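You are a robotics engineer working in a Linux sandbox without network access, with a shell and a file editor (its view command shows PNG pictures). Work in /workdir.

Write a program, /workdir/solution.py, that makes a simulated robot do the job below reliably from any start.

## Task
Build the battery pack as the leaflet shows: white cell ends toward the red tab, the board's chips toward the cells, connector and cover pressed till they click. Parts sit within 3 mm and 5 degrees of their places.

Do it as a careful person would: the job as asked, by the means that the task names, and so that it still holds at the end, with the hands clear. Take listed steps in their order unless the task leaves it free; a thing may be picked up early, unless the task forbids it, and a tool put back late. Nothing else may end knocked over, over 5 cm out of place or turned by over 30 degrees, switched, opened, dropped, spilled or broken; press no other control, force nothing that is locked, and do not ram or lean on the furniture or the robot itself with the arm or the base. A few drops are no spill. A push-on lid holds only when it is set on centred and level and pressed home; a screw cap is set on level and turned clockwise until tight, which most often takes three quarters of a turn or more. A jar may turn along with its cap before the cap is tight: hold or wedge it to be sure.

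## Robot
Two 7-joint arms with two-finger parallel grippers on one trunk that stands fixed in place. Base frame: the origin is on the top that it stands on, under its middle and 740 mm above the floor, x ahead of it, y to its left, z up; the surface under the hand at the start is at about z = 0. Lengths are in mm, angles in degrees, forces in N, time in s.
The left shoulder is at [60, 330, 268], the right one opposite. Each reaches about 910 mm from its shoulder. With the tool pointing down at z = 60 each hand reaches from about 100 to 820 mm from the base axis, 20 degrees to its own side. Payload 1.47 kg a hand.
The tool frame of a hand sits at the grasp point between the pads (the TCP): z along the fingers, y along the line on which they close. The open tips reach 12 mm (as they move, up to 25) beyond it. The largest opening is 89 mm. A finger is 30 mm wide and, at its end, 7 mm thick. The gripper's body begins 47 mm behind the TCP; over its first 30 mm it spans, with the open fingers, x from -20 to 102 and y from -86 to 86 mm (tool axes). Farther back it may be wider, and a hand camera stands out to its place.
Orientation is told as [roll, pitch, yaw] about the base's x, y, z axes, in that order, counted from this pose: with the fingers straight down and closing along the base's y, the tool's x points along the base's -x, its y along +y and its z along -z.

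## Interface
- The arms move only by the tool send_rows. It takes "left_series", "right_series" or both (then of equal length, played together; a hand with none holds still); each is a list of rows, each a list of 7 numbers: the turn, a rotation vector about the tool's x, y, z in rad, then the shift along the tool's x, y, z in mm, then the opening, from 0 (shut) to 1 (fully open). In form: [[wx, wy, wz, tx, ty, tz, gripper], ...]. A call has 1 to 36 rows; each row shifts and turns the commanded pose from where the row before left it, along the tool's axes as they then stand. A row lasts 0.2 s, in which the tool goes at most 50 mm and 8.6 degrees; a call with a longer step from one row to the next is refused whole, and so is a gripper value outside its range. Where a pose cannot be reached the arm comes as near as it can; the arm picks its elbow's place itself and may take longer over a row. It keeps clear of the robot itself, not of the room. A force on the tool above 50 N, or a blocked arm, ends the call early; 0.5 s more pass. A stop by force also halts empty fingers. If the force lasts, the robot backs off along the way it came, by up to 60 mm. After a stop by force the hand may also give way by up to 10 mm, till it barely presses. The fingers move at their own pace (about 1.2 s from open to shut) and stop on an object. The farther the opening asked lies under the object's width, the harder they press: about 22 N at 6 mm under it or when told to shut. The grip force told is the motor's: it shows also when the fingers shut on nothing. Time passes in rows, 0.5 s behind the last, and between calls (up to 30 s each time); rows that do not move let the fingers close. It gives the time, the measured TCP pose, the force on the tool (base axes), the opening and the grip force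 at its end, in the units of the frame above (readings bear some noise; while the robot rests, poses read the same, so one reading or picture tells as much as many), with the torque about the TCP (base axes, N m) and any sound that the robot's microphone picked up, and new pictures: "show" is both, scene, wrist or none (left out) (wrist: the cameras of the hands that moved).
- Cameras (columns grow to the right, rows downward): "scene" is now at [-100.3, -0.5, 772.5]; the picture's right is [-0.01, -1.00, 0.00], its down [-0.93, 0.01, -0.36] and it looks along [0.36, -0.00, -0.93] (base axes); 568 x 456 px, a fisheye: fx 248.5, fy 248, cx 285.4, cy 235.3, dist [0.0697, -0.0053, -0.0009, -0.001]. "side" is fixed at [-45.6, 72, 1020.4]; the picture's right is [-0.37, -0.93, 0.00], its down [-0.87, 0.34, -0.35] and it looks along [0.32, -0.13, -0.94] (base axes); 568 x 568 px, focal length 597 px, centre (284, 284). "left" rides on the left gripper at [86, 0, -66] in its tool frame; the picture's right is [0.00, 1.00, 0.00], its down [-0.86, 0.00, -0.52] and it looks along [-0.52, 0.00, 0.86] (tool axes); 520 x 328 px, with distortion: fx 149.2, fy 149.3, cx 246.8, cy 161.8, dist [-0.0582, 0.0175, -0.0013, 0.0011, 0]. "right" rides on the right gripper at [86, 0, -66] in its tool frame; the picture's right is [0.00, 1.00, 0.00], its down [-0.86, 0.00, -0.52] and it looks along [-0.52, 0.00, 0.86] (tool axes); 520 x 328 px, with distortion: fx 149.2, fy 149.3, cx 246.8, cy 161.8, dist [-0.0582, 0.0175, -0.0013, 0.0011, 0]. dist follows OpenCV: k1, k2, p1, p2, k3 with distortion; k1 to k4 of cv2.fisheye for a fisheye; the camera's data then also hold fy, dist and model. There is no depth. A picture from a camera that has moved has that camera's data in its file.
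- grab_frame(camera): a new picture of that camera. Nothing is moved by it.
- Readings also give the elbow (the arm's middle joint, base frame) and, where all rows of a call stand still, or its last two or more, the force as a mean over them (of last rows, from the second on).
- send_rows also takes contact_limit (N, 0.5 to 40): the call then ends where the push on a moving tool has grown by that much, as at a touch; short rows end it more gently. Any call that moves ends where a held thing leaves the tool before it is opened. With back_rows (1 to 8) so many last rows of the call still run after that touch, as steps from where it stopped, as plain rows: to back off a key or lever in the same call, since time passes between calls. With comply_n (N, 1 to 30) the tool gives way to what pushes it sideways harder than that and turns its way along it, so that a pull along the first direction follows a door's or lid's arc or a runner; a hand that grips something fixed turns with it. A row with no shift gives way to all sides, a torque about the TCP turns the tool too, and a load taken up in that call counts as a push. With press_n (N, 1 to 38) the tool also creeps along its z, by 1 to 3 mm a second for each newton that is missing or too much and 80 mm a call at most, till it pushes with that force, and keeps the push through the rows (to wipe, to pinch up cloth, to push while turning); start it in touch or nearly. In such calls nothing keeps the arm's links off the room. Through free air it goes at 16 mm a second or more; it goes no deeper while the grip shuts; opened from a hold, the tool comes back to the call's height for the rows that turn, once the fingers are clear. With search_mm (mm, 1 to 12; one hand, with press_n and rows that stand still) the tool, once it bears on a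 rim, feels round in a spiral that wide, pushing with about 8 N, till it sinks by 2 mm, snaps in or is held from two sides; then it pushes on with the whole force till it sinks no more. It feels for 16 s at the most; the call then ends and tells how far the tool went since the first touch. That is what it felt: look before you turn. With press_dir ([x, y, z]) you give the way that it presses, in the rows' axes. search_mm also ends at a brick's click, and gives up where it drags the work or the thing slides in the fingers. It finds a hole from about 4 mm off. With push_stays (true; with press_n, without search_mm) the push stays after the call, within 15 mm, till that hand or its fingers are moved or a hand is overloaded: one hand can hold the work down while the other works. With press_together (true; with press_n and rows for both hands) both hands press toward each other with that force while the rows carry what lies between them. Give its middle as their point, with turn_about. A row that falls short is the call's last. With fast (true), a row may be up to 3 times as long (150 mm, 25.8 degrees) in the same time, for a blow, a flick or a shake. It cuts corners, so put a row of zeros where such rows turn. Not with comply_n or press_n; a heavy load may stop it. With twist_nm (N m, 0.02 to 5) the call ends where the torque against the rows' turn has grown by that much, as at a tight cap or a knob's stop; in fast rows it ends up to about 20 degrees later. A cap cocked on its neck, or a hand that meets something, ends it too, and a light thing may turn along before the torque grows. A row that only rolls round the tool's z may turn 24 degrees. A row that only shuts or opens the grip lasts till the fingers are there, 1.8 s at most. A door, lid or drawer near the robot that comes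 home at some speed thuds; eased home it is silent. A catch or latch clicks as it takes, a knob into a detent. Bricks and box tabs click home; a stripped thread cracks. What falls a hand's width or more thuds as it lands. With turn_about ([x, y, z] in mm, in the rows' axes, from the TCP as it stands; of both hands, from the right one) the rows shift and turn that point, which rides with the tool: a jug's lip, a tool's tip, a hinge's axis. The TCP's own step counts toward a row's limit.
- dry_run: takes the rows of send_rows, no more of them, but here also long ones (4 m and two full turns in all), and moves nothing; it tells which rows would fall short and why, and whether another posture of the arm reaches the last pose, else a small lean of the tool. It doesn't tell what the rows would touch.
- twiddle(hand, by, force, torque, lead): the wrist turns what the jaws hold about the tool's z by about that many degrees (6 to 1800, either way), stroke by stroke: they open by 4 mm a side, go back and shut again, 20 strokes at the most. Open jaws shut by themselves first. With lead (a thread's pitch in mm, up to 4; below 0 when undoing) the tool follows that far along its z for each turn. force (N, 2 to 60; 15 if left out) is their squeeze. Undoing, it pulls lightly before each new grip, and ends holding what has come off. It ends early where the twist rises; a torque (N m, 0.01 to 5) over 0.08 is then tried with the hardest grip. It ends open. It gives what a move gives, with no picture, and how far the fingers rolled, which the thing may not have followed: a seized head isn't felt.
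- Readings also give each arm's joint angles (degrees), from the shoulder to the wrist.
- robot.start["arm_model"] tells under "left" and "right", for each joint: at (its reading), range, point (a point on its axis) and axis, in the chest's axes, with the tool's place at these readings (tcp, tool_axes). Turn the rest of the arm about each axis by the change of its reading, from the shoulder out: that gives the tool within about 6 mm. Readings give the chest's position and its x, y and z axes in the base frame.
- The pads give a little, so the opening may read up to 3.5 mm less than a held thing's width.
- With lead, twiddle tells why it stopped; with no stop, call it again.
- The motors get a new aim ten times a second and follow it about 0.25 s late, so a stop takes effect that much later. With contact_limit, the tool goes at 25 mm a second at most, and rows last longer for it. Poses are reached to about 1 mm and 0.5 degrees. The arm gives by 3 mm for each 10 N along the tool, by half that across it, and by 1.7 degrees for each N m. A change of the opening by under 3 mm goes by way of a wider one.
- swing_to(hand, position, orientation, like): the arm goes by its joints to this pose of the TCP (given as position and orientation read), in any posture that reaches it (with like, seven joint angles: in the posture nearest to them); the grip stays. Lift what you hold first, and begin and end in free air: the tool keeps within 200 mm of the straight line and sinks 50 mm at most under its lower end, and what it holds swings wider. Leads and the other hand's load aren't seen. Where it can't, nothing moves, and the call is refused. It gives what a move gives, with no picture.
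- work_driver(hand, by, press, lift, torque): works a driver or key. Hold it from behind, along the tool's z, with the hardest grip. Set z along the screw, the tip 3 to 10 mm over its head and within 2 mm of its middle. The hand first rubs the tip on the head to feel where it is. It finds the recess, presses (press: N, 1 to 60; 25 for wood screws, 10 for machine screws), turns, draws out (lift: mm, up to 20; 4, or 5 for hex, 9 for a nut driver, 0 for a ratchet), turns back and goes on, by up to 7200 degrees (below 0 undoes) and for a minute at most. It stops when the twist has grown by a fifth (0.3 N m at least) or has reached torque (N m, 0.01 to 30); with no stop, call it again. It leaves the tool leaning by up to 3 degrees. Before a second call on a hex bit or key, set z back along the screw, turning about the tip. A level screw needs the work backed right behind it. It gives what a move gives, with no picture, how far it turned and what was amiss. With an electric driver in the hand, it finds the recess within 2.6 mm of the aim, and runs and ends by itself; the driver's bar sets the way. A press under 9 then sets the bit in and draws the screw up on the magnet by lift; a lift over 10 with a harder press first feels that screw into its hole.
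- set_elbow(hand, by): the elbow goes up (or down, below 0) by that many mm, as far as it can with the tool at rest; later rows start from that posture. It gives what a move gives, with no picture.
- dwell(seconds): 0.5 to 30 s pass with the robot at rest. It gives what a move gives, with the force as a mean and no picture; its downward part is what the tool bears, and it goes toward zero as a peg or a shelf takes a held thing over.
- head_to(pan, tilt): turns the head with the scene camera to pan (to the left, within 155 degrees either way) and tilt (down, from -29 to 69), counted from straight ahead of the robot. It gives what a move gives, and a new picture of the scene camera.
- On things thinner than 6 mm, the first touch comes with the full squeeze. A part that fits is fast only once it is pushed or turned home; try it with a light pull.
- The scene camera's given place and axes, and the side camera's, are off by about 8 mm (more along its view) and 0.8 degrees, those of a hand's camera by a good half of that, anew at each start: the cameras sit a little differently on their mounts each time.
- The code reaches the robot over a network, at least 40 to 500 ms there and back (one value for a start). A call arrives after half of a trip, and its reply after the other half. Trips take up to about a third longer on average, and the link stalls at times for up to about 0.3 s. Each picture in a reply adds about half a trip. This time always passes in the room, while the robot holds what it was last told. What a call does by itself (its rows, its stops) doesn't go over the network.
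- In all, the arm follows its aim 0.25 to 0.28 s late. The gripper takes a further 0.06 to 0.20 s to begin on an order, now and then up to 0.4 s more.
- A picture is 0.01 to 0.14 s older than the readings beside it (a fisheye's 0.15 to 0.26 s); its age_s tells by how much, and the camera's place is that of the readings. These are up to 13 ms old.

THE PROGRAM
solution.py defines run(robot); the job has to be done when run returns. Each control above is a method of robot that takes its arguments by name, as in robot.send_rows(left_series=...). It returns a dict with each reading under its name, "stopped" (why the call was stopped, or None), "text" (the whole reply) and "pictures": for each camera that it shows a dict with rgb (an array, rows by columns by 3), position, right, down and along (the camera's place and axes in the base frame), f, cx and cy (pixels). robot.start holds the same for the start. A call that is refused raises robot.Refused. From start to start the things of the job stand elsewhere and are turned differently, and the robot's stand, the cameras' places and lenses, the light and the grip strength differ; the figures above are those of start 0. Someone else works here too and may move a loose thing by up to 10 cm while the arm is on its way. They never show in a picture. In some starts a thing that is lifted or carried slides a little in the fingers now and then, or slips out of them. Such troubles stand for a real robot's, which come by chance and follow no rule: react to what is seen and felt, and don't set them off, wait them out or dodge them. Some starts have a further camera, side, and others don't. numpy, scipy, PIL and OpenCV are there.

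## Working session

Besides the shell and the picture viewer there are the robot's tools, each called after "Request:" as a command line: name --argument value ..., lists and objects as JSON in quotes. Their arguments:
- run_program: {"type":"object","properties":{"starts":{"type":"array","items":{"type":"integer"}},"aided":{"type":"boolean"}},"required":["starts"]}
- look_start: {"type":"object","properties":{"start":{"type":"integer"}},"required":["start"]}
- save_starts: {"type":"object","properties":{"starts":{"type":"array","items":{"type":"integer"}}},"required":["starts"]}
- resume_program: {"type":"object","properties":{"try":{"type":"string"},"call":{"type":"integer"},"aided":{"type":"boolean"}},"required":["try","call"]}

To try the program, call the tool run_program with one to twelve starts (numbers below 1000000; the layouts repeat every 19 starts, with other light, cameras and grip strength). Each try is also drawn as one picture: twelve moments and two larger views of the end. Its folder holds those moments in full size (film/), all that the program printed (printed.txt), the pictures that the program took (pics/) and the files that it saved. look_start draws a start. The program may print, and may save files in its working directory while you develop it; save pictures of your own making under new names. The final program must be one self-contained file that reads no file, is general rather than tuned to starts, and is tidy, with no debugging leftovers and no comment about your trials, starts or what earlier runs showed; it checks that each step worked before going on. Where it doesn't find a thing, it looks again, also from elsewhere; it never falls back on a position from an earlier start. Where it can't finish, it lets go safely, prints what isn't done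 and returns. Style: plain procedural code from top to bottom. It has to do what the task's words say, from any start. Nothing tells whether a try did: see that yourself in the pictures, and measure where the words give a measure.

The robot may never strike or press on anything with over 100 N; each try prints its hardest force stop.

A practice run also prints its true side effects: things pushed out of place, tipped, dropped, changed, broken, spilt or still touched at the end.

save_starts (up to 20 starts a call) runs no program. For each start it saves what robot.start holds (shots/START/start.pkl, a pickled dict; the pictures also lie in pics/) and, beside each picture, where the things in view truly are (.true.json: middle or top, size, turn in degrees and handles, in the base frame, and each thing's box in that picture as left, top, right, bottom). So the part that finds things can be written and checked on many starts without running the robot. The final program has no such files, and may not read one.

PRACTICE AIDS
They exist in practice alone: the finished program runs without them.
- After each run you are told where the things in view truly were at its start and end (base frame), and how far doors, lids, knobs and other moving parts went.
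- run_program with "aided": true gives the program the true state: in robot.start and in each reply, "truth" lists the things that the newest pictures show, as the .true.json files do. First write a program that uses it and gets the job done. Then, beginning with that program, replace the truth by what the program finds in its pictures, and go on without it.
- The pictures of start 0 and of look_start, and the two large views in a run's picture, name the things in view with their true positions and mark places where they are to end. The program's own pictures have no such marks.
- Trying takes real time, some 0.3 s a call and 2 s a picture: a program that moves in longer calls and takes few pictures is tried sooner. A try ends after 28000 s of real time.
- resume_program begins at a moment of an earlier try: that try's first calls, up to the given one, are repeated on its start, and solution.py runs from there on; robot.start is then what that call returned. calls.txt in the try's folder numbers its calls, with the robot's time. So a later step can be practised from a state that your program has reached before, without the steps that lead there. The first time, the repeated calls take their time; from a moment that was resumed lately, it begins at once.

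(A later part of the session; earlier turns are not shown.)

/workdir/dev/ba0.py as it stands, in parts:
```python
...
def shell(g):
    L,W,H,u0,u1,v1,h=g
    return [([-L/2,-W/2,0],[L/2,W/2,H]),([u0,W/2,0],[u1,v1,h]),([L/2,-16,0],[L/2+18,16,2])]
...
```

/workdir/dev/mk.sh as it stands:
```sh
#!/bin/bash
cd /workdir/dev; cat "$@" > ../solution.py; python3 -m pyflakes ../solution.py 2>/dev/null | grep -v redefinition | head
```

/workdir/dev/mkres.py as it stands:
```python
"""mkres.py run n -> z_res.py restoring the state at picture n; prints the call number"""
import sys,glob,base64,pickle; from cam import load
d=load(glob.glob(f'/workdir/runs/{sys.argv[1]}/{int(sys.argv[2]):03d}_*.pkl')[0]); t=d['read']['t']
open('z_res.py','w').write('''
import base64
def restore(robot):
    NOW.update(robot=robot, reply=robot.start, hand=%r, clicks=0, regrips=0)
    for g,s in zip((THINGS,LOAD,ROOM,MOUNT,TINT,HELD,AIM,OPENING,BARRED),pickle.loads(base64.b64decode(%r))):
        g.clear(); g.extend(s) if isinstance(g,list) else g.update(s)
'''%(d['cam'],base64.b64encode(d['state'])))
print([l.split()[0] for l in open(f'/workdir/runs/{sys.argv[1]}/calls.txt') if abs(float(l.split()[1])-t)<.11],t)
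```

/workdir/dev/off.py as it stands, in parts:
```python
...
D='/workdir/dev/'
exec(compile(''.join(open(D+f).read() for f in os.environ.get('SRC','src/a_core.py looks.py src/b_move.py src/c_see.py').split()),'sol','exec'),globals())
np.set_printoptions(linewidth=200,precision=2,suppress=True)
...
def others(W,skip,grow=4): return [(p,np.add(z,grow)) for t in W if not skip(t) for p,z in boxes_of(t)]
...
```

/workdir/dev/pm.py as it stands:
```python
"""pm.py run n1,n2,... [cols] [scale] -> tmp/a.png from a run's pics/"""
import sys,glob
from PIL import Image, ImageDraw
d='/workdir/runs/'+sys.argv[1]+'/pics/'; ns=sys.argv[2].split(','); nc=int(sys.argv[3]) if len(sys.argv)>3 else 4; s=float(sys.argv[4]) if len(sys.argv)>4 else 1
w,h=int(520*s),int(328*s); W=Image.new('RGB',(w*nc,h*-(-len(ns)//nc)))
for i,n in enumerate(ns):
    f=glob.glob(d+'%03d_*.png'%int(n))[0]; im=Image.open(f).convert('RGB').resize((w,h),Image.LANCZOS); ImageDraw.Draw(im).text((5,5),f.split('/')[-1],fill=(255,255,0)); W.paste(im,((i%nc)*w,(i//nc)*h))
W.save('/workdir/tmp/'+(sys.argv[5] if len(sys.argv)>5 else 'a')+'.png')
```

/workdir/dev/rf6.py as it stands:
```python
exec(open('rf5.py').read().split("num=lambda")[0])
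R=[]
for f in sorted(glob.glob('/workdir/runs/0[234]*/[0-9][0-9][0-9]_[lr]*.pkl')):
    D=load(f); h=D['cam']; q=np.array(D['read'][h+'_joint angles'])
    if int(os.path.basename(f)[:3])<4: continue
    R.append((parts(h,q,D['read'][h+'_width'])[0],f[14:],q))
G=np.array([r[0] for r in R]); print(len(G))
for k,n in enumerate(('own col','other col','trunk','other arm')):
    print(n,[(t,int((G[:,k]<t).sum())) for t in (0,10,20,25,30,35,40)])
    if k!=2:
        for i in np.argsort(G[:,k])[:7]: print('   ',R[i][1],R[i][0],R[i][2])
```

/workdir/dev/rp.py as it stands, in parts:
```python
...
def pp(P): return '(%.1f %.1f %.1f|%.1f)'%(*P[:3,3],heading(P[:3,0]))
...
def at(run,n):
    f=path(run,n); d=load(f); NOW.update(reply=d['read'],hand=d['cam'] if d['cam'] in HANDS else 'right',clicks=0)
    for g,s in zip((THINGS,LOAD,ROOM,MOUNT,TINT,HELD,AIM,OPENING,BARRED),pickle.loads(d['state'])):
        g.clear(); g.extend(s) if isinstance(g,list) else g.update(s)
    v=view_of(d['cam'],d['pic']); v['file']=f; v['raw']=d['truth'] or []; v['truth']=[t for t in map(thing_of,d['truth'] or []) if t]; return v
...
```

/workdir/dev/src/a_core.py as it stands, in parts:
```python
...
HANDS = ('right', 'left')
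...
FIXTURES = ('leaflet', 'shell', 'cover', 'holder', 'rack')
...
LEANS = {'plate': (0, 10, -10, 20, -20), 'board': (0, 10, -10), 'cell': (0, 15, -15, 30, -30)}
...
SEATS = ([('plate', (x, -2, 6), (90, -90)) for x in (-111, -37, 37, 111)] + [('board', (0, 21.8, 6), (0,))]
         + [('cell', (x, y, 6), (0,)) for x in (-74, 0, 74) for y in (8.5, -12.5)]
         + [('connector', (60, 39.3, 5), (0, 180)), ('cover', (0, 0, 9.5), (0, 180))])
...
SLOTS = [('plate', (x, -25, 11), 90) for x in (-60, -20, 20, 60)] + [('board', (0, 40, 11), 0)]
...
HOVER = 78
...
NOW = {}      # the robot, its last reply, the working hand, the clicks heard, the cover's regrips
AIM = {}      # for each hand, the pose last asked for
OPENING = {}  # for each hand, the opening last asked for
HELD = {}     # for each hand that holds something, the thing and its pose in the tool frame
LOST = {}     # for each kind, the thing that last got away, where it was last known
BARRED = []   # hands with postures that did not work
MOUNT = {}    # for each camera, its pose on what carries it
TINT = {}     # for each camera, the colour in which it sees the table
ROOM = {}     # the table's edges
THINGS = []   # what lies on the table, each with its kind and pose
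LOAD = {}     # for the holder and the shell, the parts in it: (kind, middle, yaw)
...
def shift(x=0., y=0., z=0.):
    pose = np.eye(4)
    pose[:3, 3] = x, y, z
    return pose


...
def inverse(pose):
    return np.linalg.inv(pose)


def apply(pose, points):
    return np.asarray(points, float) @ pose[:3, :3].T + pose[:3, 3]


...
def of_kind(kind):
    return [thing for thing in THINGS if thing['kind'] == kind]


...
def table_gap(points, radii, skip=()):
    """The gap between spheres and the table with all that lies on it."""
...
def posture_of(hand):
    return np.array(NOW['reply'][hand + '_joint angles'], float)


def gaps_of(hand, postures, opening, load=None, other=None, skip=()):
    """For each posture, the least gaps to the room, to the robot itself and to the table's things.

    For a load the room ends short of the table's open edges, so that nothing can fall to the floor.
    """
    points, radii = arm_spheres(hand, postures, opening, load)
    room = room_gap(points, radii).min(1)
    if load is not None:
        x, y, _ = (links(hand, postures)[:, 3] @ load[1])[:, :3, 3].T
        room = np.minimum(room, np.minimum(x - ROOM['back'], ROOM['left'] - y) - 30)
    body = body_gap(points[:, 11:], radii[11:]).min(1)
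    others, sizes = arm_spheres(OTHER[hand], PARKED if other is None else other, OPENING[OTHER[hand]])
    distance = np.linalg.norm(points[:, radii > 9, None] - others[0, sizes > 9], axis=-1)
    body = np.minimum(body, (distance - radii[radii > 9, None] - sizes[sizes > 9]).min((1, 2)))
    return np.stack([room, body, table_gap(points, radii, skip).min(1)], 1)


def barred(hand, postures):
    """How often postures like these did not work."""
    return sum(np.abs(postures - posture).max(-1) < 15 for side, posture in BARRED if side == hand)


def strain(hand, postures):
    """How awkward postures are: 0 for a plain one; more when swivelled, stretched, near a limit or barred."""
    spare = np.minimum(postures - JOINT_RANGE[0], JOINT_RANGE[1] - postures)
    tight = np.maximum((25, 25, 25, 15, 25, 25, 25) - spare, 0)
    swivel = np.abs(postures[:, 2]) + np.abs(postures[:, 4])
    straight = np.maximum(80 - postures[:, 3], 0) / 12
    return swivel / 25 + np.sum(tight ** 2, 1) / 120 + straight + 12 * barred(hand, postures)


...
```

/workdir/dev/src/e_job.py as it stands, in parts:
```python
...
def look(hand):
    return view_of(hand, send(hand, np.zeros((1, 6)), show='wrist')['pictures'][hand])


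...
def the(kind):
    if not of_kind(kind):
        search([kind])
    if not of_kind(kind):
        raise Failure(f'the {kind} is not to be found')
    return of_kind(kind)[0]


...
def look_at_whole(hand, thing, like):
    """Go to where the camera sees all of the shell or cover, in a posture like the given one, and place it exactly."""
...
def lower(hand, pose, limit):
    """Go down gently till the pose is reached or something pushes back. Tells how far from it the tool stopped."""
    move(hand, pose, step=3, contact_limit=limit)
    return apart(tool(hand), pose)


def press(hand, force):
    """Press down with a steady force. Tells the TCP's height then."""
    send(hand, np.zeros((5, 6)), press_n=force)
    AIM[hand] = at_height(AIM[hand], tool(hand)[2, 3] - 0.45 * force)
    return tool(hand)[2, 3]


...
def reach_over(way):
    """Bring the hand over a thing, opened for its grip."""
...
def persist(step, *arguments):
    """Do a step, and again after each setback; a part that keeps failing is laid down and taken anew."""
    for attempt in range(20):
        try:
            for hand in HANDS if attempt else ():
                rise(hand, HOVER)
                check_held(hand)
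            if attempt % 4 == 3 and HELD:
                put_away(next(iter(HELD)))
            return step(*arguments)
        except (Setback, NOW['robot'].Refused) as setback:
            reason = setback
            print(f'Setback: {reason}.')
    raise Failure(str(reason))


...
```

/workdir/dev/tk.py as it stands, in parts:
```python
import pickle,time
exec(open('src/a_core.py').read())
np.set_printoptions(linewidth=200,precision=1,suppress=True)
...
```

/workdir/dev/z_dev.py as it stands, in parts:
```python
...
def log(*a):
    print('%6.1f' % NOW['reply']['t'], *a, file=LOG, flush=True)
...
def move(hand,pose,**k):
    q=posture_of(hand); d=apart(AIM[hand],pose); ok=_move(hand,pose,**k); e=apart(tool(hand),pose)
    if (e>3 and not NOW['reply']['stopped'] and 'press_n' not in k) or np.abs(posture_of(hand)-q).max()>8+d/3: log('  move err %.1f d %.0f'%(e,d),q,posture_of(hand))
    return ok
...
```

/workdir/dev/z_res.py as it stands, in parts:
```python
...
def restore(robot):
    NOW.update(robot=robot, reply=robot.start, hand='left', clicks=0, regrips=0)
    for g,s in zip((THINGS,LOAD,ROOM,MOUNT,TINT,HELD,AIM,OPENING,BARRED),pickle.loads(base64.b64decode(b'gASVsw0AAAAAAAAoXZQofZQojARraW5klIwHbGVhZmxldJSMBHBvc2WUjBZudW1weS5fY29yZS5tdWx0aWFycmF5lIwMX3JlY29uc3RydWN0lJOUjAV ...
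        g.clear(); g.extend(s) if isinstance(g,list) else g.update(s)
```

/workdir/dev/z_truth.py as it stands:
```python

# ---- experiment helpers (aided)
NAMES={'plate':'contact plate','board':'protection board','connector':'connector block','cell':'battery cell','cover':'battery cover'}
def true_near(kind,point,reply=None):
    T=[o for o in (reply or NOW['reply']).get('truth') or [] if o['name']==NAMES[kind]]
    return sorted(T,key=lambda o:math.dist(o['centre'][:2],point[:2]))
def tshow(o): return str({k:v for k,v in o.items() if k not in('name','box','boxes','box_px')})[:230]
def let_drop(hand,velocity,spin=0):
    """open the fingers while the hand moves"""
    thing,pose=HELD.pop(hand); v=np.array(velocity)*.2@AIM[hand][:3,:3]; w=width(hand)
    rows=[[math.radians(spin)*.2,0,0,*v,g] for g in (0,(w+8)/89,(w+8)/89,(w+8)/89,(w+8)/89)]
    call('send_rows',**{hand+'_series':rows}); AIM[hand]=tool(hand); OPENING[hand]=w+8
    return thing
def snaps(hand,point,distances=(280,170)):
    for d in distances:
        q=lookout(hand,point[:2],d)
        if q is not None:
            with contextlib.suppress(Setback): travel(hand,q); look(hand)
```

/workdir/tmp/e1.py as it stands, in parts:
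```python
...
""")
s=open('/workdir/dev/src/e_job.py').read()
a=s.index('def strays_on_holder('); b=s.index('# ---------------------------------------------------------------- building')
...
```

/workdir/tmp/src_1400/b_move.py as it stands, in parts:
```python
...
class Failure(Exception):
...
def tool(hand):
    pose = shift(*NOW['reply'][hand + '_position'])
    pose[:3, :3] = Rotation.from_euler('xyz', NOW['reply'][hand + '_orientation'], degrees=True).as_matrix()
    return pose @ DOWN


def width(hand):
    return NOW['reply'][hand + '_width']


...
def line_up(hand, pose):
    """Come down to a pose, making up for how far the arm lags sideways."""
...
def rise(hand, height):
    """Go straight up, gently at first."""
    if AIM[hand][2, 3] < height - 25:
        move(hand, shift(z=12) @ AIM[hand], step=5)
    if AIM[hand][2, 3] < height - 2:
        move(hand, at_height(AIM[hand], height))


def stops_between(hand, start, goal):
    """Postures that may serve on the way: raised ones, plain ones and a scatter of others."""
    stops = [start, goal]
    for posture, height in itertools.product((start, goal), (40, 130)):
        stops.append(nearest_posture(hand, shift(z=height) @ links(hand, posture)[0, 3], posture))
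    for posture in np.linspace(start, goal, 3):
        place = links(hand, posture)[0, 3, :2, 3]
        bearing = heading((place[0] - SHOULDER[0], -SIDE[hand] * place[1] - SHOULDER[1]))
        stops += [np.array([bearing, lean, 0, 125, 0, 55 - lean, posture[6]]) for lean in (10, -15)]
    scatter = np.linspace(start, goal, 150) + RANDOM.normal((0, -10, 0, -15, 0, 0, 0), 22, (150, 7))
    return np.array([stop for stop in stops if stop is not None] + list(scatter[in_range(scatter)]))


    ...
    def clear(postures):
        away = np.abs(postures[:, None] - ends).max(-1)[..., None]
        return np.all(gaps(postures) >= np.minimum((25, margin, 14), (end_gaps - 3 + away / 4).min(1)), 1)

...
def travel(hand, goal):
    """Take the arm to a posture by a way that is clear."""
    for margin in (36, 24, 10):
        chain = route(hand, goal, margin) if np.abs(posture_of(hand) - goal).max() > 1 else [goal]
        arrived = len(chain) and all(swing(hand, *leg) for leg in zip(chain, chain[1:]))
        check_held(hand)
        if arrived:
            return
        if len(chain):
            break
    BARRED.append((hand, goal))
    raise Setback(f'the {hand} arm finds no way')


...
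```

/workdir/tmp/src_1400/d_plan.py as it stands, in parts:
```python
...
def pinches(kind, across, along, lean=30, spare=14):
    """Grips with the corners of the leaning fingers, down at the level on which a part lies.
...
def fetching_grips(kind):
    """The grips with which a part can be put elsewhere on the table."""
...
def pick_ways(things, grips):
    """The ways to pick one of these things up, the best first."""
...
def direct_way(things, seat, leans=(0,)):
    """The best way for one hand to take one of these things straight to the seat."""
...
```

```bash
cd /workdir/dev; sed -i 's#runs/0\[234\]\*#runs/0[234]*#' rf5.py; timeout 300 python3 rf5.py | cut -c1-220 | tail -50; timeout 250 python3 rf6.py | cut -c1-200
```

```text
027_start106 left got to [237.7  34.2  33.4  37.4] goal [237.1  28.9  27.5  32.8] (11, 74, 8) [ 67.   18.8  17.6 120.5  -8.4  41.8  78.1]
028_start100 left got to [308.  492.3  -0.8 269.3] goal [264.2  62.  -15.   72.3] (11, 75, 12) [147.1  37.4 -48.3 107.1   6.8  69.  -48.6]
028_start100 left got to [247.   32.5  34.5  43.9] goal [240.5  19.9  10.3  24.9] (11, 79, 12) [ 57.4  21.8  35.7 118.9  -4.2  55.2  40.4]
029_start111 right got to [ 12.6 453.2 143.1 391.8] goal [  1.1 416.1 113.9 370.1] (76, 7, 10) [-21.6 -92.4   7.  171.1   7.2 101.2 -20.5]
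029_start127 right got to [245.2  38.6  58.9  36.5] goal [239.    8.5   0.3  28.6] (11, 21, 16) [  43.2   32.6   53.6  119.6  -64.7   38.4 -101.4]
032_start110 right got to [248.5  42.6  29.5  51.8] goal [245.8  13.5   7.6  23.9] (11, 46, 10) [ 73.2  22.8  10.2 116.4  16.2  34.9 105.7]
032_start131 right got to [252.9  86.5  55.9  80.1] goal [247.9  21.2  20.2  21.2] (11, 78, 10) [ 67.   21.4  19.3 115.4   1.   57.2  30.8]
032_start131 left got to [ 45.9 394.6 112.2 341.5] goal [  6.1 394.3 144.5 364.5] (46, 4, 4) [-124.5  -52.4   58.   170.4   39.    85.1  -23.3]
032_start131 left got to [ 45.9 394.6 112.2 341.5] goal [  6.1 394.3 144.5 364.5] (46, 4, 4) [-124.5  -52.4   58.   170.4   39.    85.1  -23.3]
032_start131 left got to [ 45.9 394.6 112.2 341.5] goal [  6.1 394.3 144.5 364.5] (46, 4, 4) [-124.5  -52.4   58.   170.4   39.    85.1  -23.3]
032_start131 left got to [ 45.9 394.6 112.2 341.5] goal [  6.1 394.3 144.5 364.5] (46, 4, 4) [-124.5  -52.4   58.   170.4   39.    85.1  -23.3]
032_start131 left got to [ 45.9 394.6 112.2 341.5] goal [  6.1 394.3 144.5 364.5] (46, 4, 4) [-124.5  -52.4   58.   170.4   39.    85.1  -23.3]
032_start131 left got to [ 45.9 394.6 112.2 341.5] goal [  6.1 394.3 144.5 364.5] (46, 4, 4) [-124.5  -52.4   58.   170.4   39.    85.1  -23.3]
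032_start131 left got to [ 45.9 394.6 112.2 341.5] goal [  6.1 394.3 144.5 364.5] (46, 4, 4) [-124.5  -52.4   58.   170.4   39.    85.1  -23.3]
032_start131 left got to [ 45.9 394.6 112.2 341.5] goal [  6.1 394.3 144.5 364.5] (46, 4, 4) [-124.5  -52.4   58.   170.4   39.    85.1  -23.3]
032_start131 left got to [ 45.9 394.6 112.2 341.5] goal [  6.1 394.3 144.5 364.5] (46, 4, 4) [-124.5  -52.4   58.   170.4   39.    85.1  -23.3]
032_start131 left got to [ 45.9 394.6 112.2 341.5] goal [  6.1 394.3 144.5 364.5] (46, 4, 4) [-124.5  -52.4   58.   170.4   39.    85.1  -23.3]
032_start131 left got to [ 45.9 394.6 112.2 341.5] goal [  6.1 394.3 144.5 364.5] (46, 4, 4) [-124.5  -52.4   58.   170.4   39.    85.1  -23.3]
032_start131 left got to [ 45.9 394.6 112.2 341.5] goal [  6.1 394.3 144.5 364.5] (46, 4, 4) [-124.5  -52.4   58.   170.4   39.    85.1  -23.3]
032_start131 left got to [ 45.9 394.6 112.2 341.5] goal [  6.1 394.3 144.5 364.5] (46, 4, 4) [-124.5  -52.4   58.   170.4   39.    85.1  -23.3]
032_start131 left got to [ 45.9 394.6 112.2 341.5] goal [  6.1 394.3 144.5 364.5] (46, 4, 4) [-124.5  -52.4   58.   170.4   39.    85.1  -23.3]
032_start131 left got to [ 45.9 394.6 112.2 341.5] goal [  6.1 394.3 144.5 364.5] (46, 4, 4) [-124.5  -52.4   58.   170.4   39.    85.1  -23.3]
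032_start131 left got to [ 45.9 394.6 112.2 341.5] goal [  6.1 394.3 144.5 364.5] (46, 4, 4) [-124.5  -52.4   58.   170.4   39.    85.1  -23.3]
032_start131 left got to [ 45.9 394.6 112.2 341.5] goal [  6.1 394.3 144.5 364.5] (46, 4, 4) [-124.5  -52.4   58.   170.4   39.    85.1  -23.3]
037_start215 right got to [252.1  37.7   3.9  22.4] goal [253.5  35.1  29.9  19.2] (11, 19, 10) [ 58.9  25.2  24.8 112.6 -14.6  45.2 136.8]
037_start226 right got to [253.1  85.7  55.2  79.1] goal [247.9  21.8  20.3  21.6] (11, 78, 10) [ 66.9  21.4  19.3 115.4   1.   57.2  30.9]
037_start226 left got to [ 65.2 384.3  91.5 327. ] goal [  7.7 394.7 143.3 363.5] (46, 4, 4) [-124.1  -51.9   58.1  170.1   39.    84.9  -22.8]
039_start228 left got to [225.1 124.9  69.1 128.5] goal [212.2  41.2  47.2  32.7] (11, 78, 14) [ 80.3   5.6  -4.  131.5  29.9  34.1 -76.5]
041_start239 right got to [264.5  93.4  85.3  83.7] goal [250.7  51.6  35.7  32.2] (11, 18, 16) [ 40.8  22.   49.9 114.  -38.6  66.3 134.7]
041_start241 right got to [248.3  31.   47.3  34.5] goal [243.1  17.1   7.9   3. ] (11, 77, 12) [  69.    22.5   21.7  117.7    1.3   36.8 -154.6]
041_start241 right got to [248.3  21.9  43.7  27.3] goal [248.1  16.9  41.    2.9] (11, 77, 16) [  31.9   41.8   63.2  115.3  -40.2   45.6 -126.6]
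041_start241 right got to [248.3  21.9  43.7  27.3] goal [253.1  16.5  53.5   2.8] (11, 77, 16) [  23.8   61.6   78.7  112.8  -62.3   60.8 -114.6]
041_start241 left got to [ 72.8 340.5  49.2 335.2] goal [ 28.7 343.8  50.7 325.9] (21, 78, 78) [ 51.8 -82.5  69.9 172.   52.1  95.9 -58.4]
041_start245 right got to [252.9  86.4  58.7  79.8] goal [247.9  21.6  20.2  21.5] (11, 78, 10) [ 67.   21.4  19.2 115.4   1.   57.2  30.7]
041_start245 left got to [ 64.7 384.7  92.5 327.6] goal [  7.8 395.2 144.3 364.3] (46, 4, 4) [-124.4  -52.    58.2  170.1   39.    84.9  -23.1]
048_start260 right got to [245.4  38.7  59.3  36.1] goal [238.8   8.6   0.5  28.7] (11, 21, 16) [  43.2   32.5   53.4  119.7  -64.6   38.1 -102. ]
048_start260 right got to [245.4  38.7  59.3  36.1] goal [243.9  15.6   7.7   1.2] (11, 77, 12) [  69.3   22.8   21.5  117.3    1.3   36.9 -154.4]
048_start260 right got to [245.4  38.7  59.3  36.1] goal [248.9  15.1  42.1   1.2] (11, 77, 16) [  32.2   42.    63.1  114.9  -40.2   45.7 -126.4]
048_start260 right got to [245.4  38.7  59.3  36.1] goal [253.7  15.5  54.    1.4] (11, 77, 16) [  24.1   61.9   78.7  112.5  -62.5   61.  -114.4]
048_start260 right got to [248.9  89.9 100.2  75.5] goal [241.    8.5   4.7  28.5] (11, 21, 16) [  25.8   87.2   94.3  118.7 -105.3   89.6  -98. ]
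048_start260 left got to [ 53.5 332.4  37.  323.4] goal [ 27.6 345.3  52.2 327.5] (21, 78, 78) [ 52.4 -82.8  69.8 172.2  52.1  96.2 -58.2]
048_start264 right got to [252.7  86.4  55.5  79.9] goal [247.9  21.7  20.3  21.6] (11, 78, 10) [ 66.9  21.4  19.3 115.4   1.   57.2  30.8]
4918
own col [(0, 0), (10, 4), (20, 32), (25, 35), (30, 39), (35, 47), (40, 83)]
    048_start260/071_left.pkl [  1.9 303.2   9.  281.3] [ 62.6 -29.4  52.4 166.4  14.   74.1 -23.8]
    041_start241/084_left.pkl [  3.1 302.4   8.2 280.4] [ 62.4 -29.3  52.5 166.2  13.9  74.1 -23.7]
    048_start264/071_left.pkl [  9.3 414.2 110.1 344.5] [-105.5  -37.8   36.   171.7   24.9   74.3   -8.2]
    048_start264/070_left.pkl [ 10.  410.6 112.7 345.1] [-108.5  -39.4   40.1  171.5   27.    75.7  -10.7]
    029_start111/096_right.pkl [ 11.4 295.9 -19.7 251. ] [-55.2 -62.8  41.2 156.8  23.7  96.3 140.2]
    029_start111/092_right.pkl [ 11.5 295.4 -20.1 250.9] [-55.3 -62.9  41.2 156.8  23.8  96.3 140.2]
    029_start111/080_right.pkl [ 11.8 295.8 -20.1 251. ] [-55.4 -62.6  41.6 156.7  23.7  96.3 140.1]
other col [(0, 0), (10, 6), (20, 8), (25, 23), (30, 29), (35, 46), (40, 64)]
    032_start110/074_right.pkl [245.2   7.6  52.3  23.6] [ 48.2  27.4  36.3 116.7  -4.5  33.8 120.1]
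    029_start110/075_right.pkl [246.6   8.8   7.   24.5] [ 72.9  23.2  10.3 116.   16.4  35.  105.7]
    041_start243/067_right.pkl [245.4   9.2   8.1  25.1] [ 73.1  22.7  10.2 116.6  16.3  34.7 106.2]
    029_start110/074_right.pkl [245.6   9.4   8.   25.7] [ 73.   22.8  10.2 116.5  16.5  34.9 105.6]
    041_start243/068_right.pkl [245.8   9.4   7.7  24.6] [ 73.   22.9  10.3 116.4  16.2  34.6 106.3]
    032_start110/075_right.pkl [244.3   9.7  50.6  25.1] [ 48.8  27.1  35.6 117.1  -3.8  33.4 119.6]
    048_start264/039_left.pkl [304.9  19.    9.6  31.8] [70.  42.5  8.5 80.6  2.  63.8 46.5]
trunk [(0, 145), (10, 246), (20, 319), (25, 364), (30, 419), (35, 485), (40, 554)]
other arm [(0, 0), (10, 0), (20, 0), (25, 10), (30, 13), (35, 29), (40, 34)]
    029_start180/060_right.pkl [282.6  22.    4.5  21.2] [ 69.1  33.8  11.6  96.5  -8.5  50.7 140.7]
    041_start237/075_right.pkl [282.3  22.7   4.4  21.9] [ 69.2  33.6  11.4  96.7  -8.2  50.7 140.5]
    037_start218/107_right.pkl [282.3  22.8   7.8  22.2] [ 68.   33.7  12.8  96.7  -9.3  50.5 141.5]
    029_start180/061_right.pkl [281.5  23.5   3.9  22.2] [ 69.4  33.3  11.1  97.2  -8.1  50.3 141. ]
    037_start215/082_right.pkl [252.5  37.8   1.5  22.3] [ 79.2  22.7   2.6 113.1  -1.4  44.4 126.4]
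    037_start218/108_right.pkl [282.   24.1   7.2  23.4] [ 68.3  33.5  12.3  96.9  -8.8  50.5 141.6]
    032_start110/074_right.pkl [245.2   7.6  52.3  23.6] [ 48.2  27.4  36.3 116.7  -4.5  33.8 120.1]
```

```bash
cd /workdir/dev; python3 - <<'E'
import re
def sub(f,a,b):
    s=open(f).read(); assert s.count(a)==1,(f,a,s.count(a)); open(f,'w').write(s.replace(a,b))
sub('src/a_core.py','''    For a load the room ends short of the table's open edges, so that nothing can fall to the floor.
''','''    For a load the room ends short of the table's open edges, so that nothing can fall to the floor.
    Unless its posture is given, the other arm is parked, and the robot does not go close to it.
''')
sub('src/a_core.py','''    body = np.minimum(body, (distance - radii[radii > 9, None] - sizes[sizes > 9]).min((1, 2)))
    return np.stack([room, body, table_gap(points, radii, skip).min(1)], 1)
''','''    between = (distance - radii[radii > 9, None] - sizes[sizes > 9]).min((1, 2))
    if other is None:
        between[between < 18] = -1
    return np.stack([room, np.minimum(body, between), table_gap(points, radii, skip).min(1)], 1)
''')
sub('src/a_core.py','''    """How awkward postures are: 0 for a plain one; more when swivelled, stretched, near a limit or barred."""''',
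'''    """How awkward postures are: 0 for a plain one; more when swivelled, stretched, low, near a limit or barred."""''')
sub('src/a_core.py','''    return swivel / 25 + np.sum(tight ** 2, 1) / 120 + straight + 12 * barred(hand, postures)
''','''    low = np.maximum(np.abs(postures[:, 1]) - 60, 0) / 6
    return swivel / 25 + np.sum(tight ** 2, 1) / 120 + straight + low + 12 * barred(hand, postures)
''')
sub('src/a_core.py','''BARRED = []   # hands with postures that did not work
''','''BARRED = []   # hands with postures that did not work
TRAIL = {}    # for each hand, the postures that it last came by
''')
sub('src/b_move.py','''    """Postures that may serve on the way: raised ones, plain ones and a scatter of others."""
    stops = [start, goal]
''','''    """Postures that may serve on the way: those lately passed, raised ones, plain ones and a scatter of others."""
    stops = [start, goal, *TRAIL.get(hand, ())]
''')
sub('src/b_move.py','''        arrived = len(chain) and all(''','''        TRAIL[hand] = [*TRAIL.get(hand, ()), *chain][-20:]
        arrived = len(chain) and all(''')
sub('src/e_job.py','for attempt in range(20):','for attempt in range(40):')
E
cat > t22.py <<'E'
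from rp import *
v=at('048_start260',70); BARRED.clear()
print([(t['kind'],pp(t['pose'])) for t in THINGS])
for w in pick_ways(of_kind('cell'),fetching_grips('cell'))[:10]: print(w['hand'],'%.1f'%w['cost'],w['grip']['cost'],w['above'])
print(direct_way(of_kind('cell'),SEATS[10],LEANS['cell'])['cost'])
E
python3 t22.py
```

```text
[('leaflet', '(475.2 60.9 0.0|1.8)'), ('shell', '(207.8 109.3 6.0|-135.8)'), ('cover', '(384.0 92.8 9.5|84.9)'), ('holder', '(336.4 -167.7 2.0|-100.3)'), ('rack', '(318.3 352.3 2.0|90.0)'), ('connector', '(225.7 -169.8 8.0|131.8)'), ('cell', '(46.9 230.2 9.0|62.3)')]
right 15.1 2.5 [  43.2   32.5   53.4  119.7  -64.6   38.1 -102. ]
left 17.8 6.055555555555555 [ 62.4 -29.8  52.9 166.4  14.3  74.3 -24. ]
left 19.5 4.111111111111111 [-17.1  79.4 113.3 171.9 -53.3  98.6  37.8]
left 31.1 9.51388888888889 [ 29.  -58.9  96.1 151.2  31.8  93.1 141.9]
inf
```

```bash
cd /workdir; ls runs/047_start264 runs/047_start264/pics | head -150 | tr '\n' ' '; sed -n 60,260p runs/047_start264/calls.txt | cut -c1-150
```

```text
runs/047_start264: calls.txt film film.png pics printed.txt solution.py  runs/047_start264/pics: 000_left.json 000_left.png 000_right.json 000_right.png 000_scene.json 000_scene.png 000_side.json 000_side.png 001_scene.json 001_scene.png 005_scene.json 005_scene.png 008_left.json 008_left.png 012_right.json 012_right.png 014_right.json 014_right.png 017_right.json 017_right.png 019_right.json 019_right.png 022_right.json 022_right.png 024_right.json 024_right.png 027_right.json 027_right.png 029_right.json 029_right.png 033_left.json 033_left.png 037_left.json 037_left.png 039_left.json 039_left.png 042_left.json 042_left.png 044_left.json 044_left.png 047_left.json 047_left.png 049_left.json 049_left.png 052_left.json 052_left.png 056_right.json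 056_right.png 059_right.json 059_right.png 063_right.json 063_right.png 065_right.json 065_right.png 070_left.json 070_left.png 072_left.json 072_left.png 075_left.json 075_left.png 078_left.json 078_left.png 082_left.json 082_left.png 091_left.json 091_left.png 108_left.json 108_left.png 112_left.json 112_left.png 124_left.json 124_left.png 134_left.json 134_left.png 146_left.json 146_left.png 179_left.json 179_left.png 189_left.json 189_left.png 201_left.json 201_left.png 231_left.json 231_left.png 242_left.json 242_left.png 253_left.json 253_left.png 264_right.json 264_right.png 277_left.json 277_left.png 289_right.json 289_right.png 301_right.json 301_right.png 307_left.json 307_left.png 315_left.json 315_left.png 323_left.json 323_left.png 329_right.json 329_right.png 341_right.json 341_right.png 356_right.json 356_right.png 367_right.json 367_right.png 369_right.json 369_right.png 387_right.json 387_right.png 398_right.json 398_right.png 400_right.json 400_right.png 410_right.json 410_right.png 421_right.json 421_right.png 423_right.json 423_right.png 434_left.json 434_left.png 446_left.json 446_left.png 449_right.json 449_right.png 451_right.json 451_right.png 454_left.json 454_left.png 458_right.json 458_right.png 461_left.json 461_left.png 463_left.json 463_left.png 466_right.json 60 112.6 s send_rows
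61 114.8 s send_rows
62 119.3 s swing_to
63 120.3 s send_rows
64 121.4 s send_rows
65 122.3 s send_rows
66 124.5 s send_rows
67 126.0 s send_rows
68 127.4 s send_rows
69 128.5 s send_rows
70 131.1 s swing_to
71 132.9 s send_rows
72 134.0 s send_rows
73 135.2 s send_rows
74 136.2 s send_rows
75 138.2 s send_rows
76 140.0 s send_rows
77 141.9 s send_rows
78 143.2 s send_rows
79 144.4 s send_rows
80 146.4 s send_rows
81 148.2 s send_rows
82 149.8 s send_rows
83 150.7 s send_rows
84 152.3 s swing_to
85 153.2 s send_rows
86 154.8 s send_rows
87 159.4 s swing_to
88 160.4 s send_rows
89 161.5 s send_rows
90 162.4 s send_rows
91 164.6 s send_rows
92 166.1 s send_rows
93 167.5 s send_rows
94 168.6 s send_rows
95 173.1 s swing_to
96 174.4 s send_rows
97 178.9 s swing_to
98 179.8 s send_rows
99 181.0 s send_rows
100 182.0 s send_rows
101 184.1 s send_rows
102 185.5 s send_rows
103 186.9 s send_rows
104 188.2 s send_rows
105 189.4 s send_rows
106 190.9 s swing_to
107 191.8 s send_rows
108 194.1 s send_rows
109 195.7 s swing_to
110 196.6 s send_rows
111 197.6 s send_rows
112 199.7 s send_rows
113 201.3 s send_rows
114 202.8 s send_rows
115 204.3 s send_rows
116 205.5 s send_rows
117 207.3 s swing_to
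118 208.3 s send_rows
119 210.8 s swing_to
120 211.8 s send_rows
121 212.7 s send_rows
122 214.9 s send_rows
123 216.4 s send_rows
124 218.0 s send_rows
125 219.4 s send_rows
126 220.5 s send_rows
127 224.3 s swing_to
128 228.0 s swing_to
129 229.0 s send_rows
130 229.9 s send_rows
131 232.1 s send_rows
132 233.5 s send_rows
133 235.0 s send_rows
134 236.4 s send_rows
135 237.6 s send_rows
136 238.7 s swing_to
137 239.7 s send_rows
138 240.7 s send_rows
139 242.8 s send_rows
140 244.4 s send_rows
141 246.0 s send_rows
142 247.3 s send_rows
143 248.5 s send_rows
144 250.2 s send_rows
145 252.3 s swing_to
146 254.1 s swing_to
147 255.1 s send_rows
148 256.3 s send_rows
149 257.2 s send_rows
150 259.4 s send_rows
151 260.7 s send_rows
152 262.1 s send_rows
153 263.4 s send_rows
154 264.6 s send_rows
155 266.1 s swing_to
156 267.0 s send_rows
157 269.3 s send_rows
158 273.8 s swing_to
159 274.8 s send_rows
160 275.8 s send_rows
161 277.9 s send_rows
162 279.5 s send_rows
163 281.0 s send_rows
164 282.4 s send_rows
165 283.6 s send_rows
166 285.6 s swing_to
167 286.5 s send_rows
168 289.3 s swing_to
169 290.3 s send_rows
170 291.2 s send_rows
171 293.3 s send_rows
172 294.8 s send_rows
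173 296.4 s send_rows
174 297.7 s send_rows
175 298.9 s send_rows
176 302.9 s swing_to
177 306.7 s swing_to
178 307.6 s send_rows
179 308.6 s send_rows
180 310.7 s send_rows
181 312.1 s send_rows
182 313.6 s send_rows
183 314.9 s send_rows
184 316.1 s send_rows
185 317.3 s swing_to
186 318.4 s send_rows
187 319.4 s send_rows
188 321.5 s send_rows
189 323.2 s send_rows
190 324.6 s send_rows
191 325.9 s send_rows
192 327.1 s send_rows
193 329.2 s swing_to
194 330.2 s send_rows
195 337.2 s swing_to
196 338.2 s send_rows
197 339.1 s send_rows
198 341.3 s send_rows
199 342.7 s send_rows
200 344.0 s send_rows
201 345.4 s send_rows
202 346.5 s send_rows
203 348.6 s swing_to
204 349.5 s send_rows
205 352.1 s swing_to
206 353.1 s send_rows
207 354.0 s send_rows
208 356.2 s send_rows
209 357.6 s send_rows
210 359.1 s send_rows
211 360.5 s send_rows
212 361.6 s send_rows
213 363.6 s swing_to
214 364.6 s send_rows
215 367.2 s swing_to
216 368.1 s send_rows
217 369.1 s send_rows
218 371.2 s send_rows
219 372.6 s send_rows
220 374.0 s send_rows
221 375.4 s send_rows
222 376.5 s send_rows
223 378.5 s swing_to
224 381.2 s swing_to
225 382.2 s send_rows
226 384.4 s send_rows
227 389.8 s swing_to
228 390.8 s send_rows
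229 391.8 s send_rows
230 393.9 s send_rows
231 395.5 s send_rows
232 397.0 s send_rows
233 398.5 s send_rows
234 399.6 s send_rows
235 401.8 s swing_to
236 403.8 s swing_to
237 404.7 s send_rows
238 407.1 s swing_to
239 408.0 s send_rows
240 409.0 s send_rows
241 411.2 s send_rows
242 412.8 s send_rows
243 414.3 s send_rows
244 415.7 s send_rows
245 416.9 s send_rows
246 418.9 s swing_to
247 420.8 s swing_to
248 421.8 s send_rows
249 424.2 s swing_to
250 425.2 s send_rows
251 426.1 s send_rows
252 428.3 s send_rows
253 429.6 s send_rows
254 431.0 s send_rows
255 432.4 s send_rows
256 433.5 s send_rows
257 436.1 s swing_to
258 438.3 s swing_to
259 439.3 s send_rows
260 442.0 s swing_to
```

```bash
cd /workdir/dev; python3 pm.py 047_start264 91,108,112,124,134,146,179,189,201 3 1.2 a; grep -n -E "^(10[0-9]|11[0-9]) " ../runs/047_start264/calls.txt | head -3; ls ../runs/047_start264/pics | grep png | tail -60 | tr '\n' ' '; tail -3 ../runs/047_start264/calls.txt
```

```text
100:100 182.0 s send_rows
101:101 184.1 s send_rows
102:102 185.5 s send_rows
398_right.png 400_right.png 410_right.png 421_right.png 423_right.png 434_left.png 446_left.png 449_right.png 451_right.png 454_left.png 458_right.png 461_left.png 463_left.png 466_right.png 469_right.png 471_right.png 482_right.png 492_right.png 494_right.png 505_right.png 507_right.png 517_right.png 527_right.png 529_right.png 541_left.png 554_right.png 565_right.png 575_right.png 585_right.png 596_right.png 606_right.png 617_left.png 629_left.png 642_right.png 652_right.png 664_left.png 675_right.png 678_left.png 681_right.png 685_left.png 688_right.png 691_left.png 694_right.png 704_right.png 716_left.png 727_right.png 738_right.png 747_right.png 759_right.png 770_left.png 781_left.png 795_right.png 805_right.png 816_left.png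 827_right.png 830_left.png 834_right.png 837_left.png 840_right.png 843_left.png 795 1338.5 s send_rows
796 1339.7 s send_rows
797 1342.7 s swing_to
```

View /workdir/tmp/a.png

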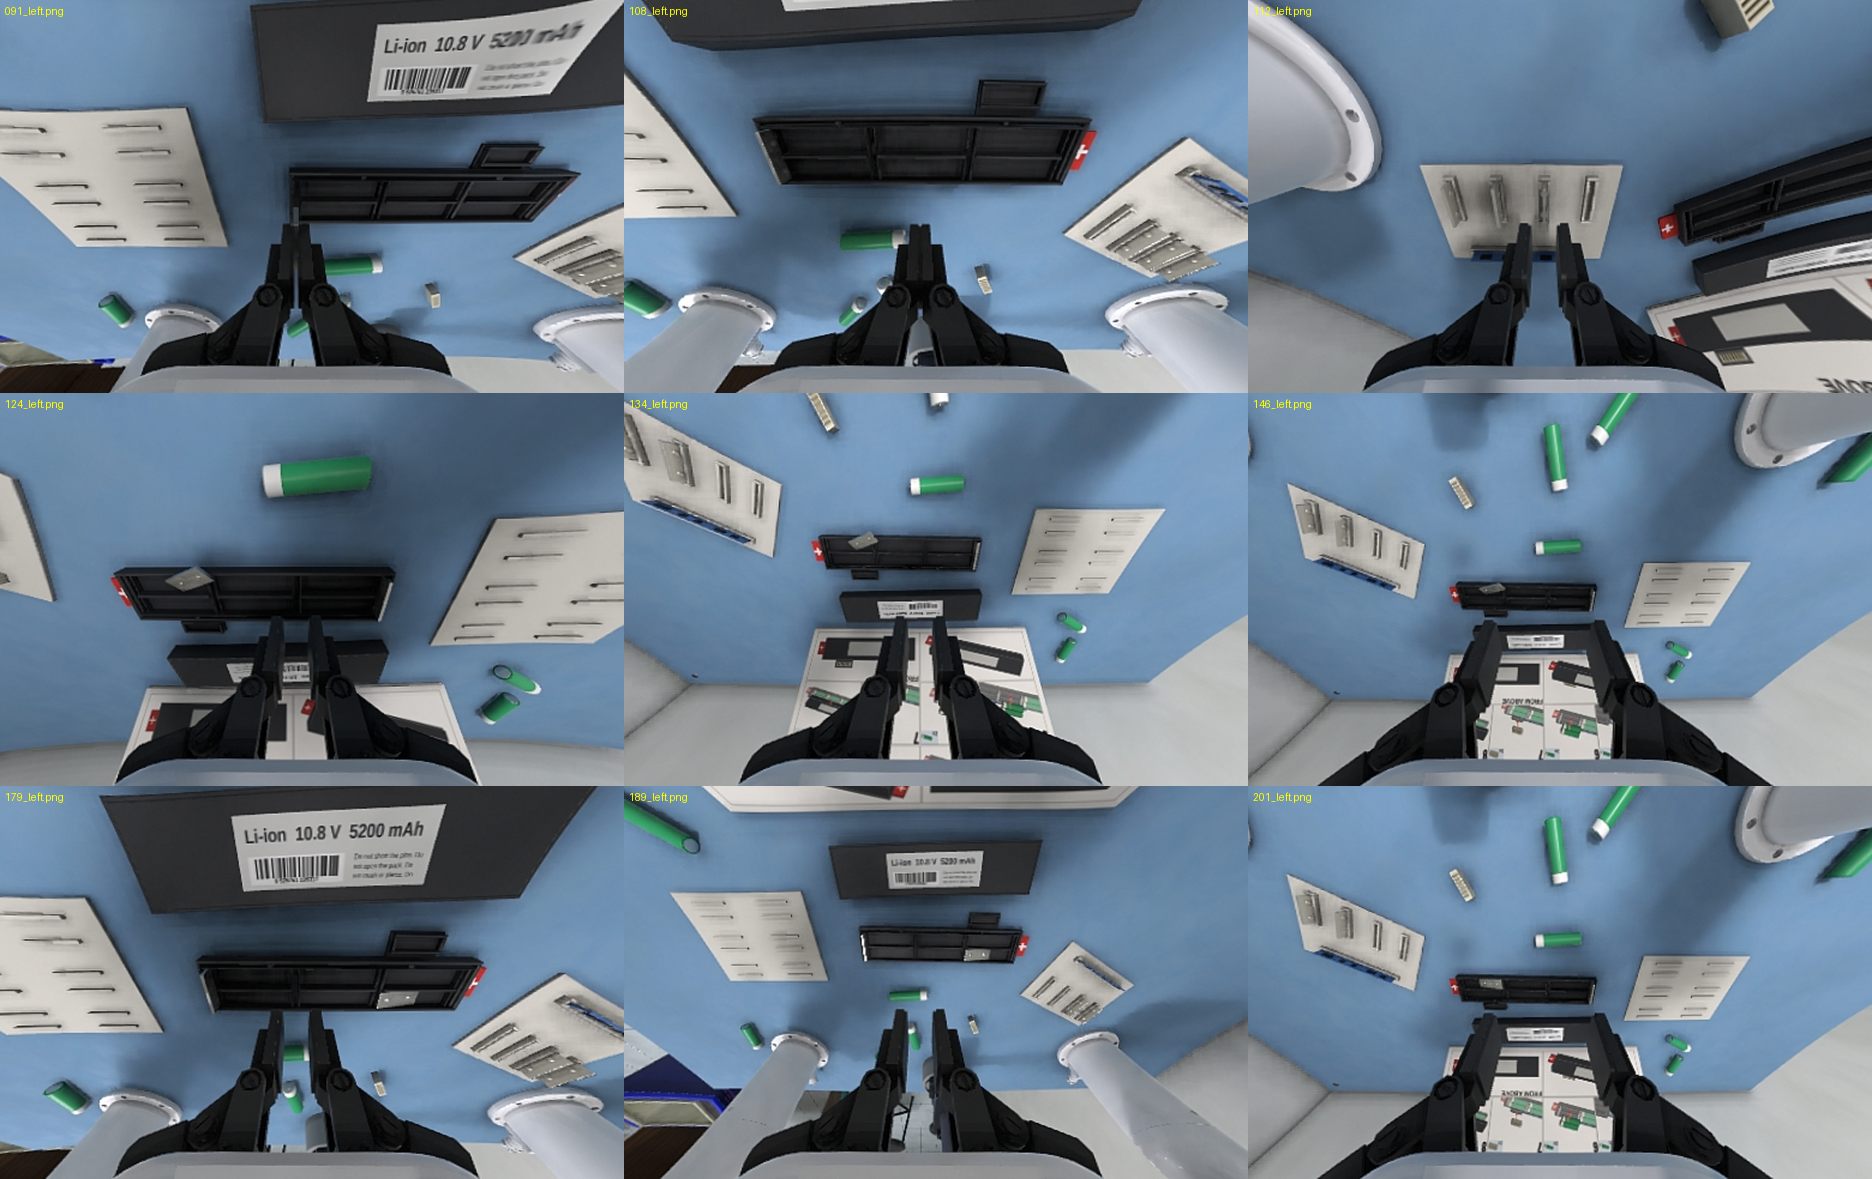

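```bash
cd /workdir/dev; grep -n -E "DONE [12] |fit #3[0-9]|pick plate" ../runs/048_start264/log.txt | head -20; python3 - <<'E'
from rp import *
for n in (30,31,32,33):
    v=at('048_start264',n); print(n,v['camera'],len(LOAD['shell']),[s[1] for s in LOAD['holder']],HELD.keys(),[(t['kind'],pp(t['pose'])) for t in THINGS if t['kind'] in FIXTURES])
E
```

```text
43: 110.7 pick plate left cost 0.0 grip 0.0 (195.0 -235.4 13.0|-28.8) [ 76.6  31.1   0.  100.   -0.   48.9  47.8]
44: 116.0     fit #30 holder (227.5 -229.1 2.0|-119.0) d (-1.2 0.4 0.0|-0.2) [99] 152
47: 127.4     fit #31 cover (409.8 35.4 9.5|91.0) d (0.5 0.1 0.0|-0.1) [100] 37
48: 127.4     fit #31 shell (312.2 24.0 6.0|-91.4) d (-0.2 -0.0 0.0|0.0) [85 84] 105
54: 145.1 fill DONE 1 plate
56: 148.2     fit #32 cover (409.8 35.2 9.5|91.1) d (-0.2 -0.0 0.0|0.1) [82] 9
57: 148.2     fit #32 shell (312.6 22.9 6.0|-91.7) d (1.1 0.4 0.0|-0.2) [87] 27
58: 148.2 pick plate left cost 0.0 grip 0.0 (215.3 -199.5 13.0|-29.0) [  73.7   26.1   -0.   108.1    0.    45.8 -135.3]
59: 156.4     fit #33 holder (228.0 -229.1 2.0|-118.9) d (-0.2 0.5 0.0|0.0) [100] 125
63: 169.1     fit #34 cover (410.3 35.8 9.5|90.9) d (0.6 -0.5 0.0|-0.2) [100] 60
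64: 169.1     fit #34 shell (312.7 23.5 6.0|-91.7) d (-0.5 0.1 0.0|-0.0) [85 97] 55
71: 186.7 fill DONE 2 plate
72: 188.9     fit #35 cover (410.3 36.3 9.5|90.8) d (0.5 0.0 0.0|-0.0) [83] 85
73: 188.9     fit #35 shell (313.1 24.2 6.0|-91.8) d (-0.7 0.4 0.0|-0.2) [97] 30
74: 188.9 pick plate left cost 0.0 grip 0.0 (235.2 -164.5 13.0|-28.9) [ 70.5  21.7   0.  114.9  -0.   43.4  41.6]
75: 195.9     fit #36 holder (227.5 -229.3 2.0|-119.0) d (0.5 -0.4 0.0|-0.0) [99] 121
79: 209.6     fit #37 cover (410.1 35.8 9.5|91.0) d (-0.5 0.2 0.0|0.2) [100] 32
80: 209.6     fit #37 shell (313.0 24.0 6.0|-91.8) d (0.2 -0.1 0.0|0.0) [96 97] 52
87: 229.6     fit #38 cover (410.2 36.0 9.5|91.0) d (0.2 -0.2 0.0|-0.0) [79] 85
88: 229.6     fit #38 shell (313.1 24.5 6.0|-91.9) d (-0.5 0.1 0.0|-0.1) [95] 27
30 left 0 [(-60, -25, 11), (-20, -25, 11), (20, -25, 11), (60, -25, 11), (0, 40, 11)] dict_keys([]) [('leaflet', '(471.6 56.0 0.0|-0.1)'), ('shell', '(312.2 23.8 6.0|-91.5)'), ('cover', '(409.9 34.9 9.5|91.1)'), ('holder', '(226.6 -229.9 2.0|-118.8)'), ('rack', '(318.5 304.0 2.0|90.0)')]
31 left 0 [(-60, -25, 11), (-20, -25, 11), (60, -25, 11), (0, 40, 11)] dict_keys(['left']) [('leaflet', '(471.6 56.0 0.0|-0.1)'), ('shell', '(312.2 23.8 6.0|-91.5)'), ('cover', '(409.9 34.9 9.5|91.1)'), ('holder', '(227.5 -229.1 2.0|-119.0)'), ('rack', '(318.5 304.0 2.0|90.0)')]
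32 left 1 [(-60, -25, 11), (-20, -25, 11), (60, -25, 11), (0, 40, 11)] dict_keys([]) [('leaflet', '(471.6 56.0 0.0|-0.1)'), ('shell', '(312.2 24.0 6.0|-91.4)'), ('cover', '(409.8 35.4 9.5|91.0)'), ('holder', '(227.5 -229.1 2.0|-119.0)'), ('rack', '(318.5 304.0 2.0|90.0)')]
33 left 1 [(-60, -25, 11), (-20, -25, 11), (60, -25, 11), (0, 40, 11)] dict_keys([]) [('leaflet', '(471.6 56.0 0.0|-0.1)'), ('shell', '(312.6 22.9 6.0|-91.7)'), ('cover', '(409.8 35.2 9.5|91.1)'), ('holder', '(227.5 -229.1 2.0|-119.0)'), ('rack', '(318.5 304.0 2.0|90.0)')]
```

```bash
cd /workdir/dev; python3 mkres.py 048_start264 32; cat > z_exp.py <<'E'

def show_truth(hand):
    look(hand); S=inverse(the('shell')['pose'])
    for o in true_near('plate',the('shell')['pose'][:3,3])[:2]:
        log('   TRUE',apply(S,o['centre'])+(0,0,6),'yaw',o['yaw'],'tilt',o.get('tilt'),o['foot_top_z'])
def corner_of(hand,grip):
    return (inverse(the('shell')['pose'])@tool(hand)@inverse(grip['pose']))[:3,3]
def run(robot):
    restore(robot); hand='left'
    for h in HANDS: AIM[h]=tool(h); OPENING[h]=round(width(h))
    LOAD['holder']=[s for s in SLOTS if s[1][0] in (20,60,0)]; BARRED.clear()
    rise(hand,HOVER); shell=the('shell')
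    look_at_whole(hand,shell,posture_of(hand)); show_truth(hand)
    for lean in (30,45):
      for angle in (0,2):
        for dy in (0,-1.5,1.5):
            g=pinches('flat plate',90,0,lean,0)[angle]
            g={**g,'pose':shift(94,-12.5+dy,-1.5)@g['pose']}
            ways=[w for w in pick_ways([shell],[g]) if w['hand']==hand]
            if not ways: log('none',lean,angle); continue
            w=ways[0]
            if dy==0: reach_over(w)
            pose=shell['pose']@g['pose']
            line_up(hand,shift(z=14)@pose); lower(hand,shift(z=-3)@pose,3); 
            log('probe',lean,angle,dy,corner_of(hand,g),NOW['reply'][hand+'_wrist_force'])
            press(hand,3); log('   pressed',corner_of(hand,g))
            if dy==0: look(hand)
            move(hand,shift(z=20)@pose,step=5)
        rise(hand,HOVER)
    show_truth(hand)
E
./mk.sh src/*.py z_dev.py z_truth.py z_res.py z_exp.py
```

```text
['85'] 148.2
```

Request:
resume_program --try "047_start264" --call 204 --aided true

```text
start 264: the program ran to its end; ended at 481 s after 83 calls; force stops 0; side effects: none; picture: runs/050_start264/film.png
truly, at the start (base frame, mm): battery shell middle [323.0, 15.0, 6.0], turned -91.0 degrees; battery cell middle [72.0, 131.0, 9.0], turned -35.0 degrees; battery cell middle [110.0, 419.0, 9.0], turned 177.0 degrees; battery cell middle [537.0, 372.0, 9.0], turned -1.0 degrees; battery cell middle [116.0, 68.0, 9.0], turned 11.0 degrees; battery cell middle [222.0, 74.0, 9.0], turned -86.0 degrees; battery cell middle [455.0, 349.0, 9.0], turned 58.0 degrees; contact plate middle [235.0, -164.0, 13.0], turned -119.0 degrees; contact plate middle [215.0, -199.0, 13.0], turned -119.0 degrees; contact plate middle [196.0, -234.0,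 13.0], turned -119.0 degrees; contact plate middle [177.0, -269.0, 13.0], turned -119.0 degrees; protection board middle [263.0, -248.0, 13.0], turned -119.0 degrees; connector block middle [149.0, -50.0, 8.0], turned -156.0 degrees; battery cover middle [410.0, 36.0, 10.0], turned -89.0 degrees; leaflet middle [565.0, 51.0, 133.0], turned -90.0 degrees; ribbed cell holder middle [320.0, 302.0, 4.0], turned -90.0 degrees
truly, at the end (base frame, mm): battery shell middle [324.0, 13.0, 6.0], turned -91.0 degrees; battery cell middle [72.0, 131.0, 9.0], turned -35.0 degrees; battery cell middle [110.0, 419.0, 9.0], turned 177.0 degrees; battery cell middle [537.0, 372.0, 9.0], turned -1.0 degrees; battery cell middle [116.0, 68.0, 9.0], turned 11.0 degrees; battery cell middle [222.0, 74.0, 9.0], turned -86.0 degrees; battery cell middle [455.0, 349.0, 9.0], turned 58.0 degrees; contact plate middle [314.0, 132.0, 12.0], turned -91.0 degrees; contact plate middle [298.0, -39.0, 5.0], turned -27.0 degrees; contact plate middle [196.0, -235.0, 13.0], turned -118.0 degrees; contact plate middle [177.0, -270.0, 13.0], turned -118.0 degrees; protection board middle [262.0, -249.0, 13.0], turned -118.0 degrees; connector block middle [149.0, -50.0, 8.0], turned -156.0 degrees; battery cover middle [410.0, 36.0, 10.0], turned -89.0 degrees; slotted plate holder middle [227.0, -230.0, 5.0], turned -119.0 degrees; leaflet middle [565.0, 51.0, 133.0], turned -90.0 degrees
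```

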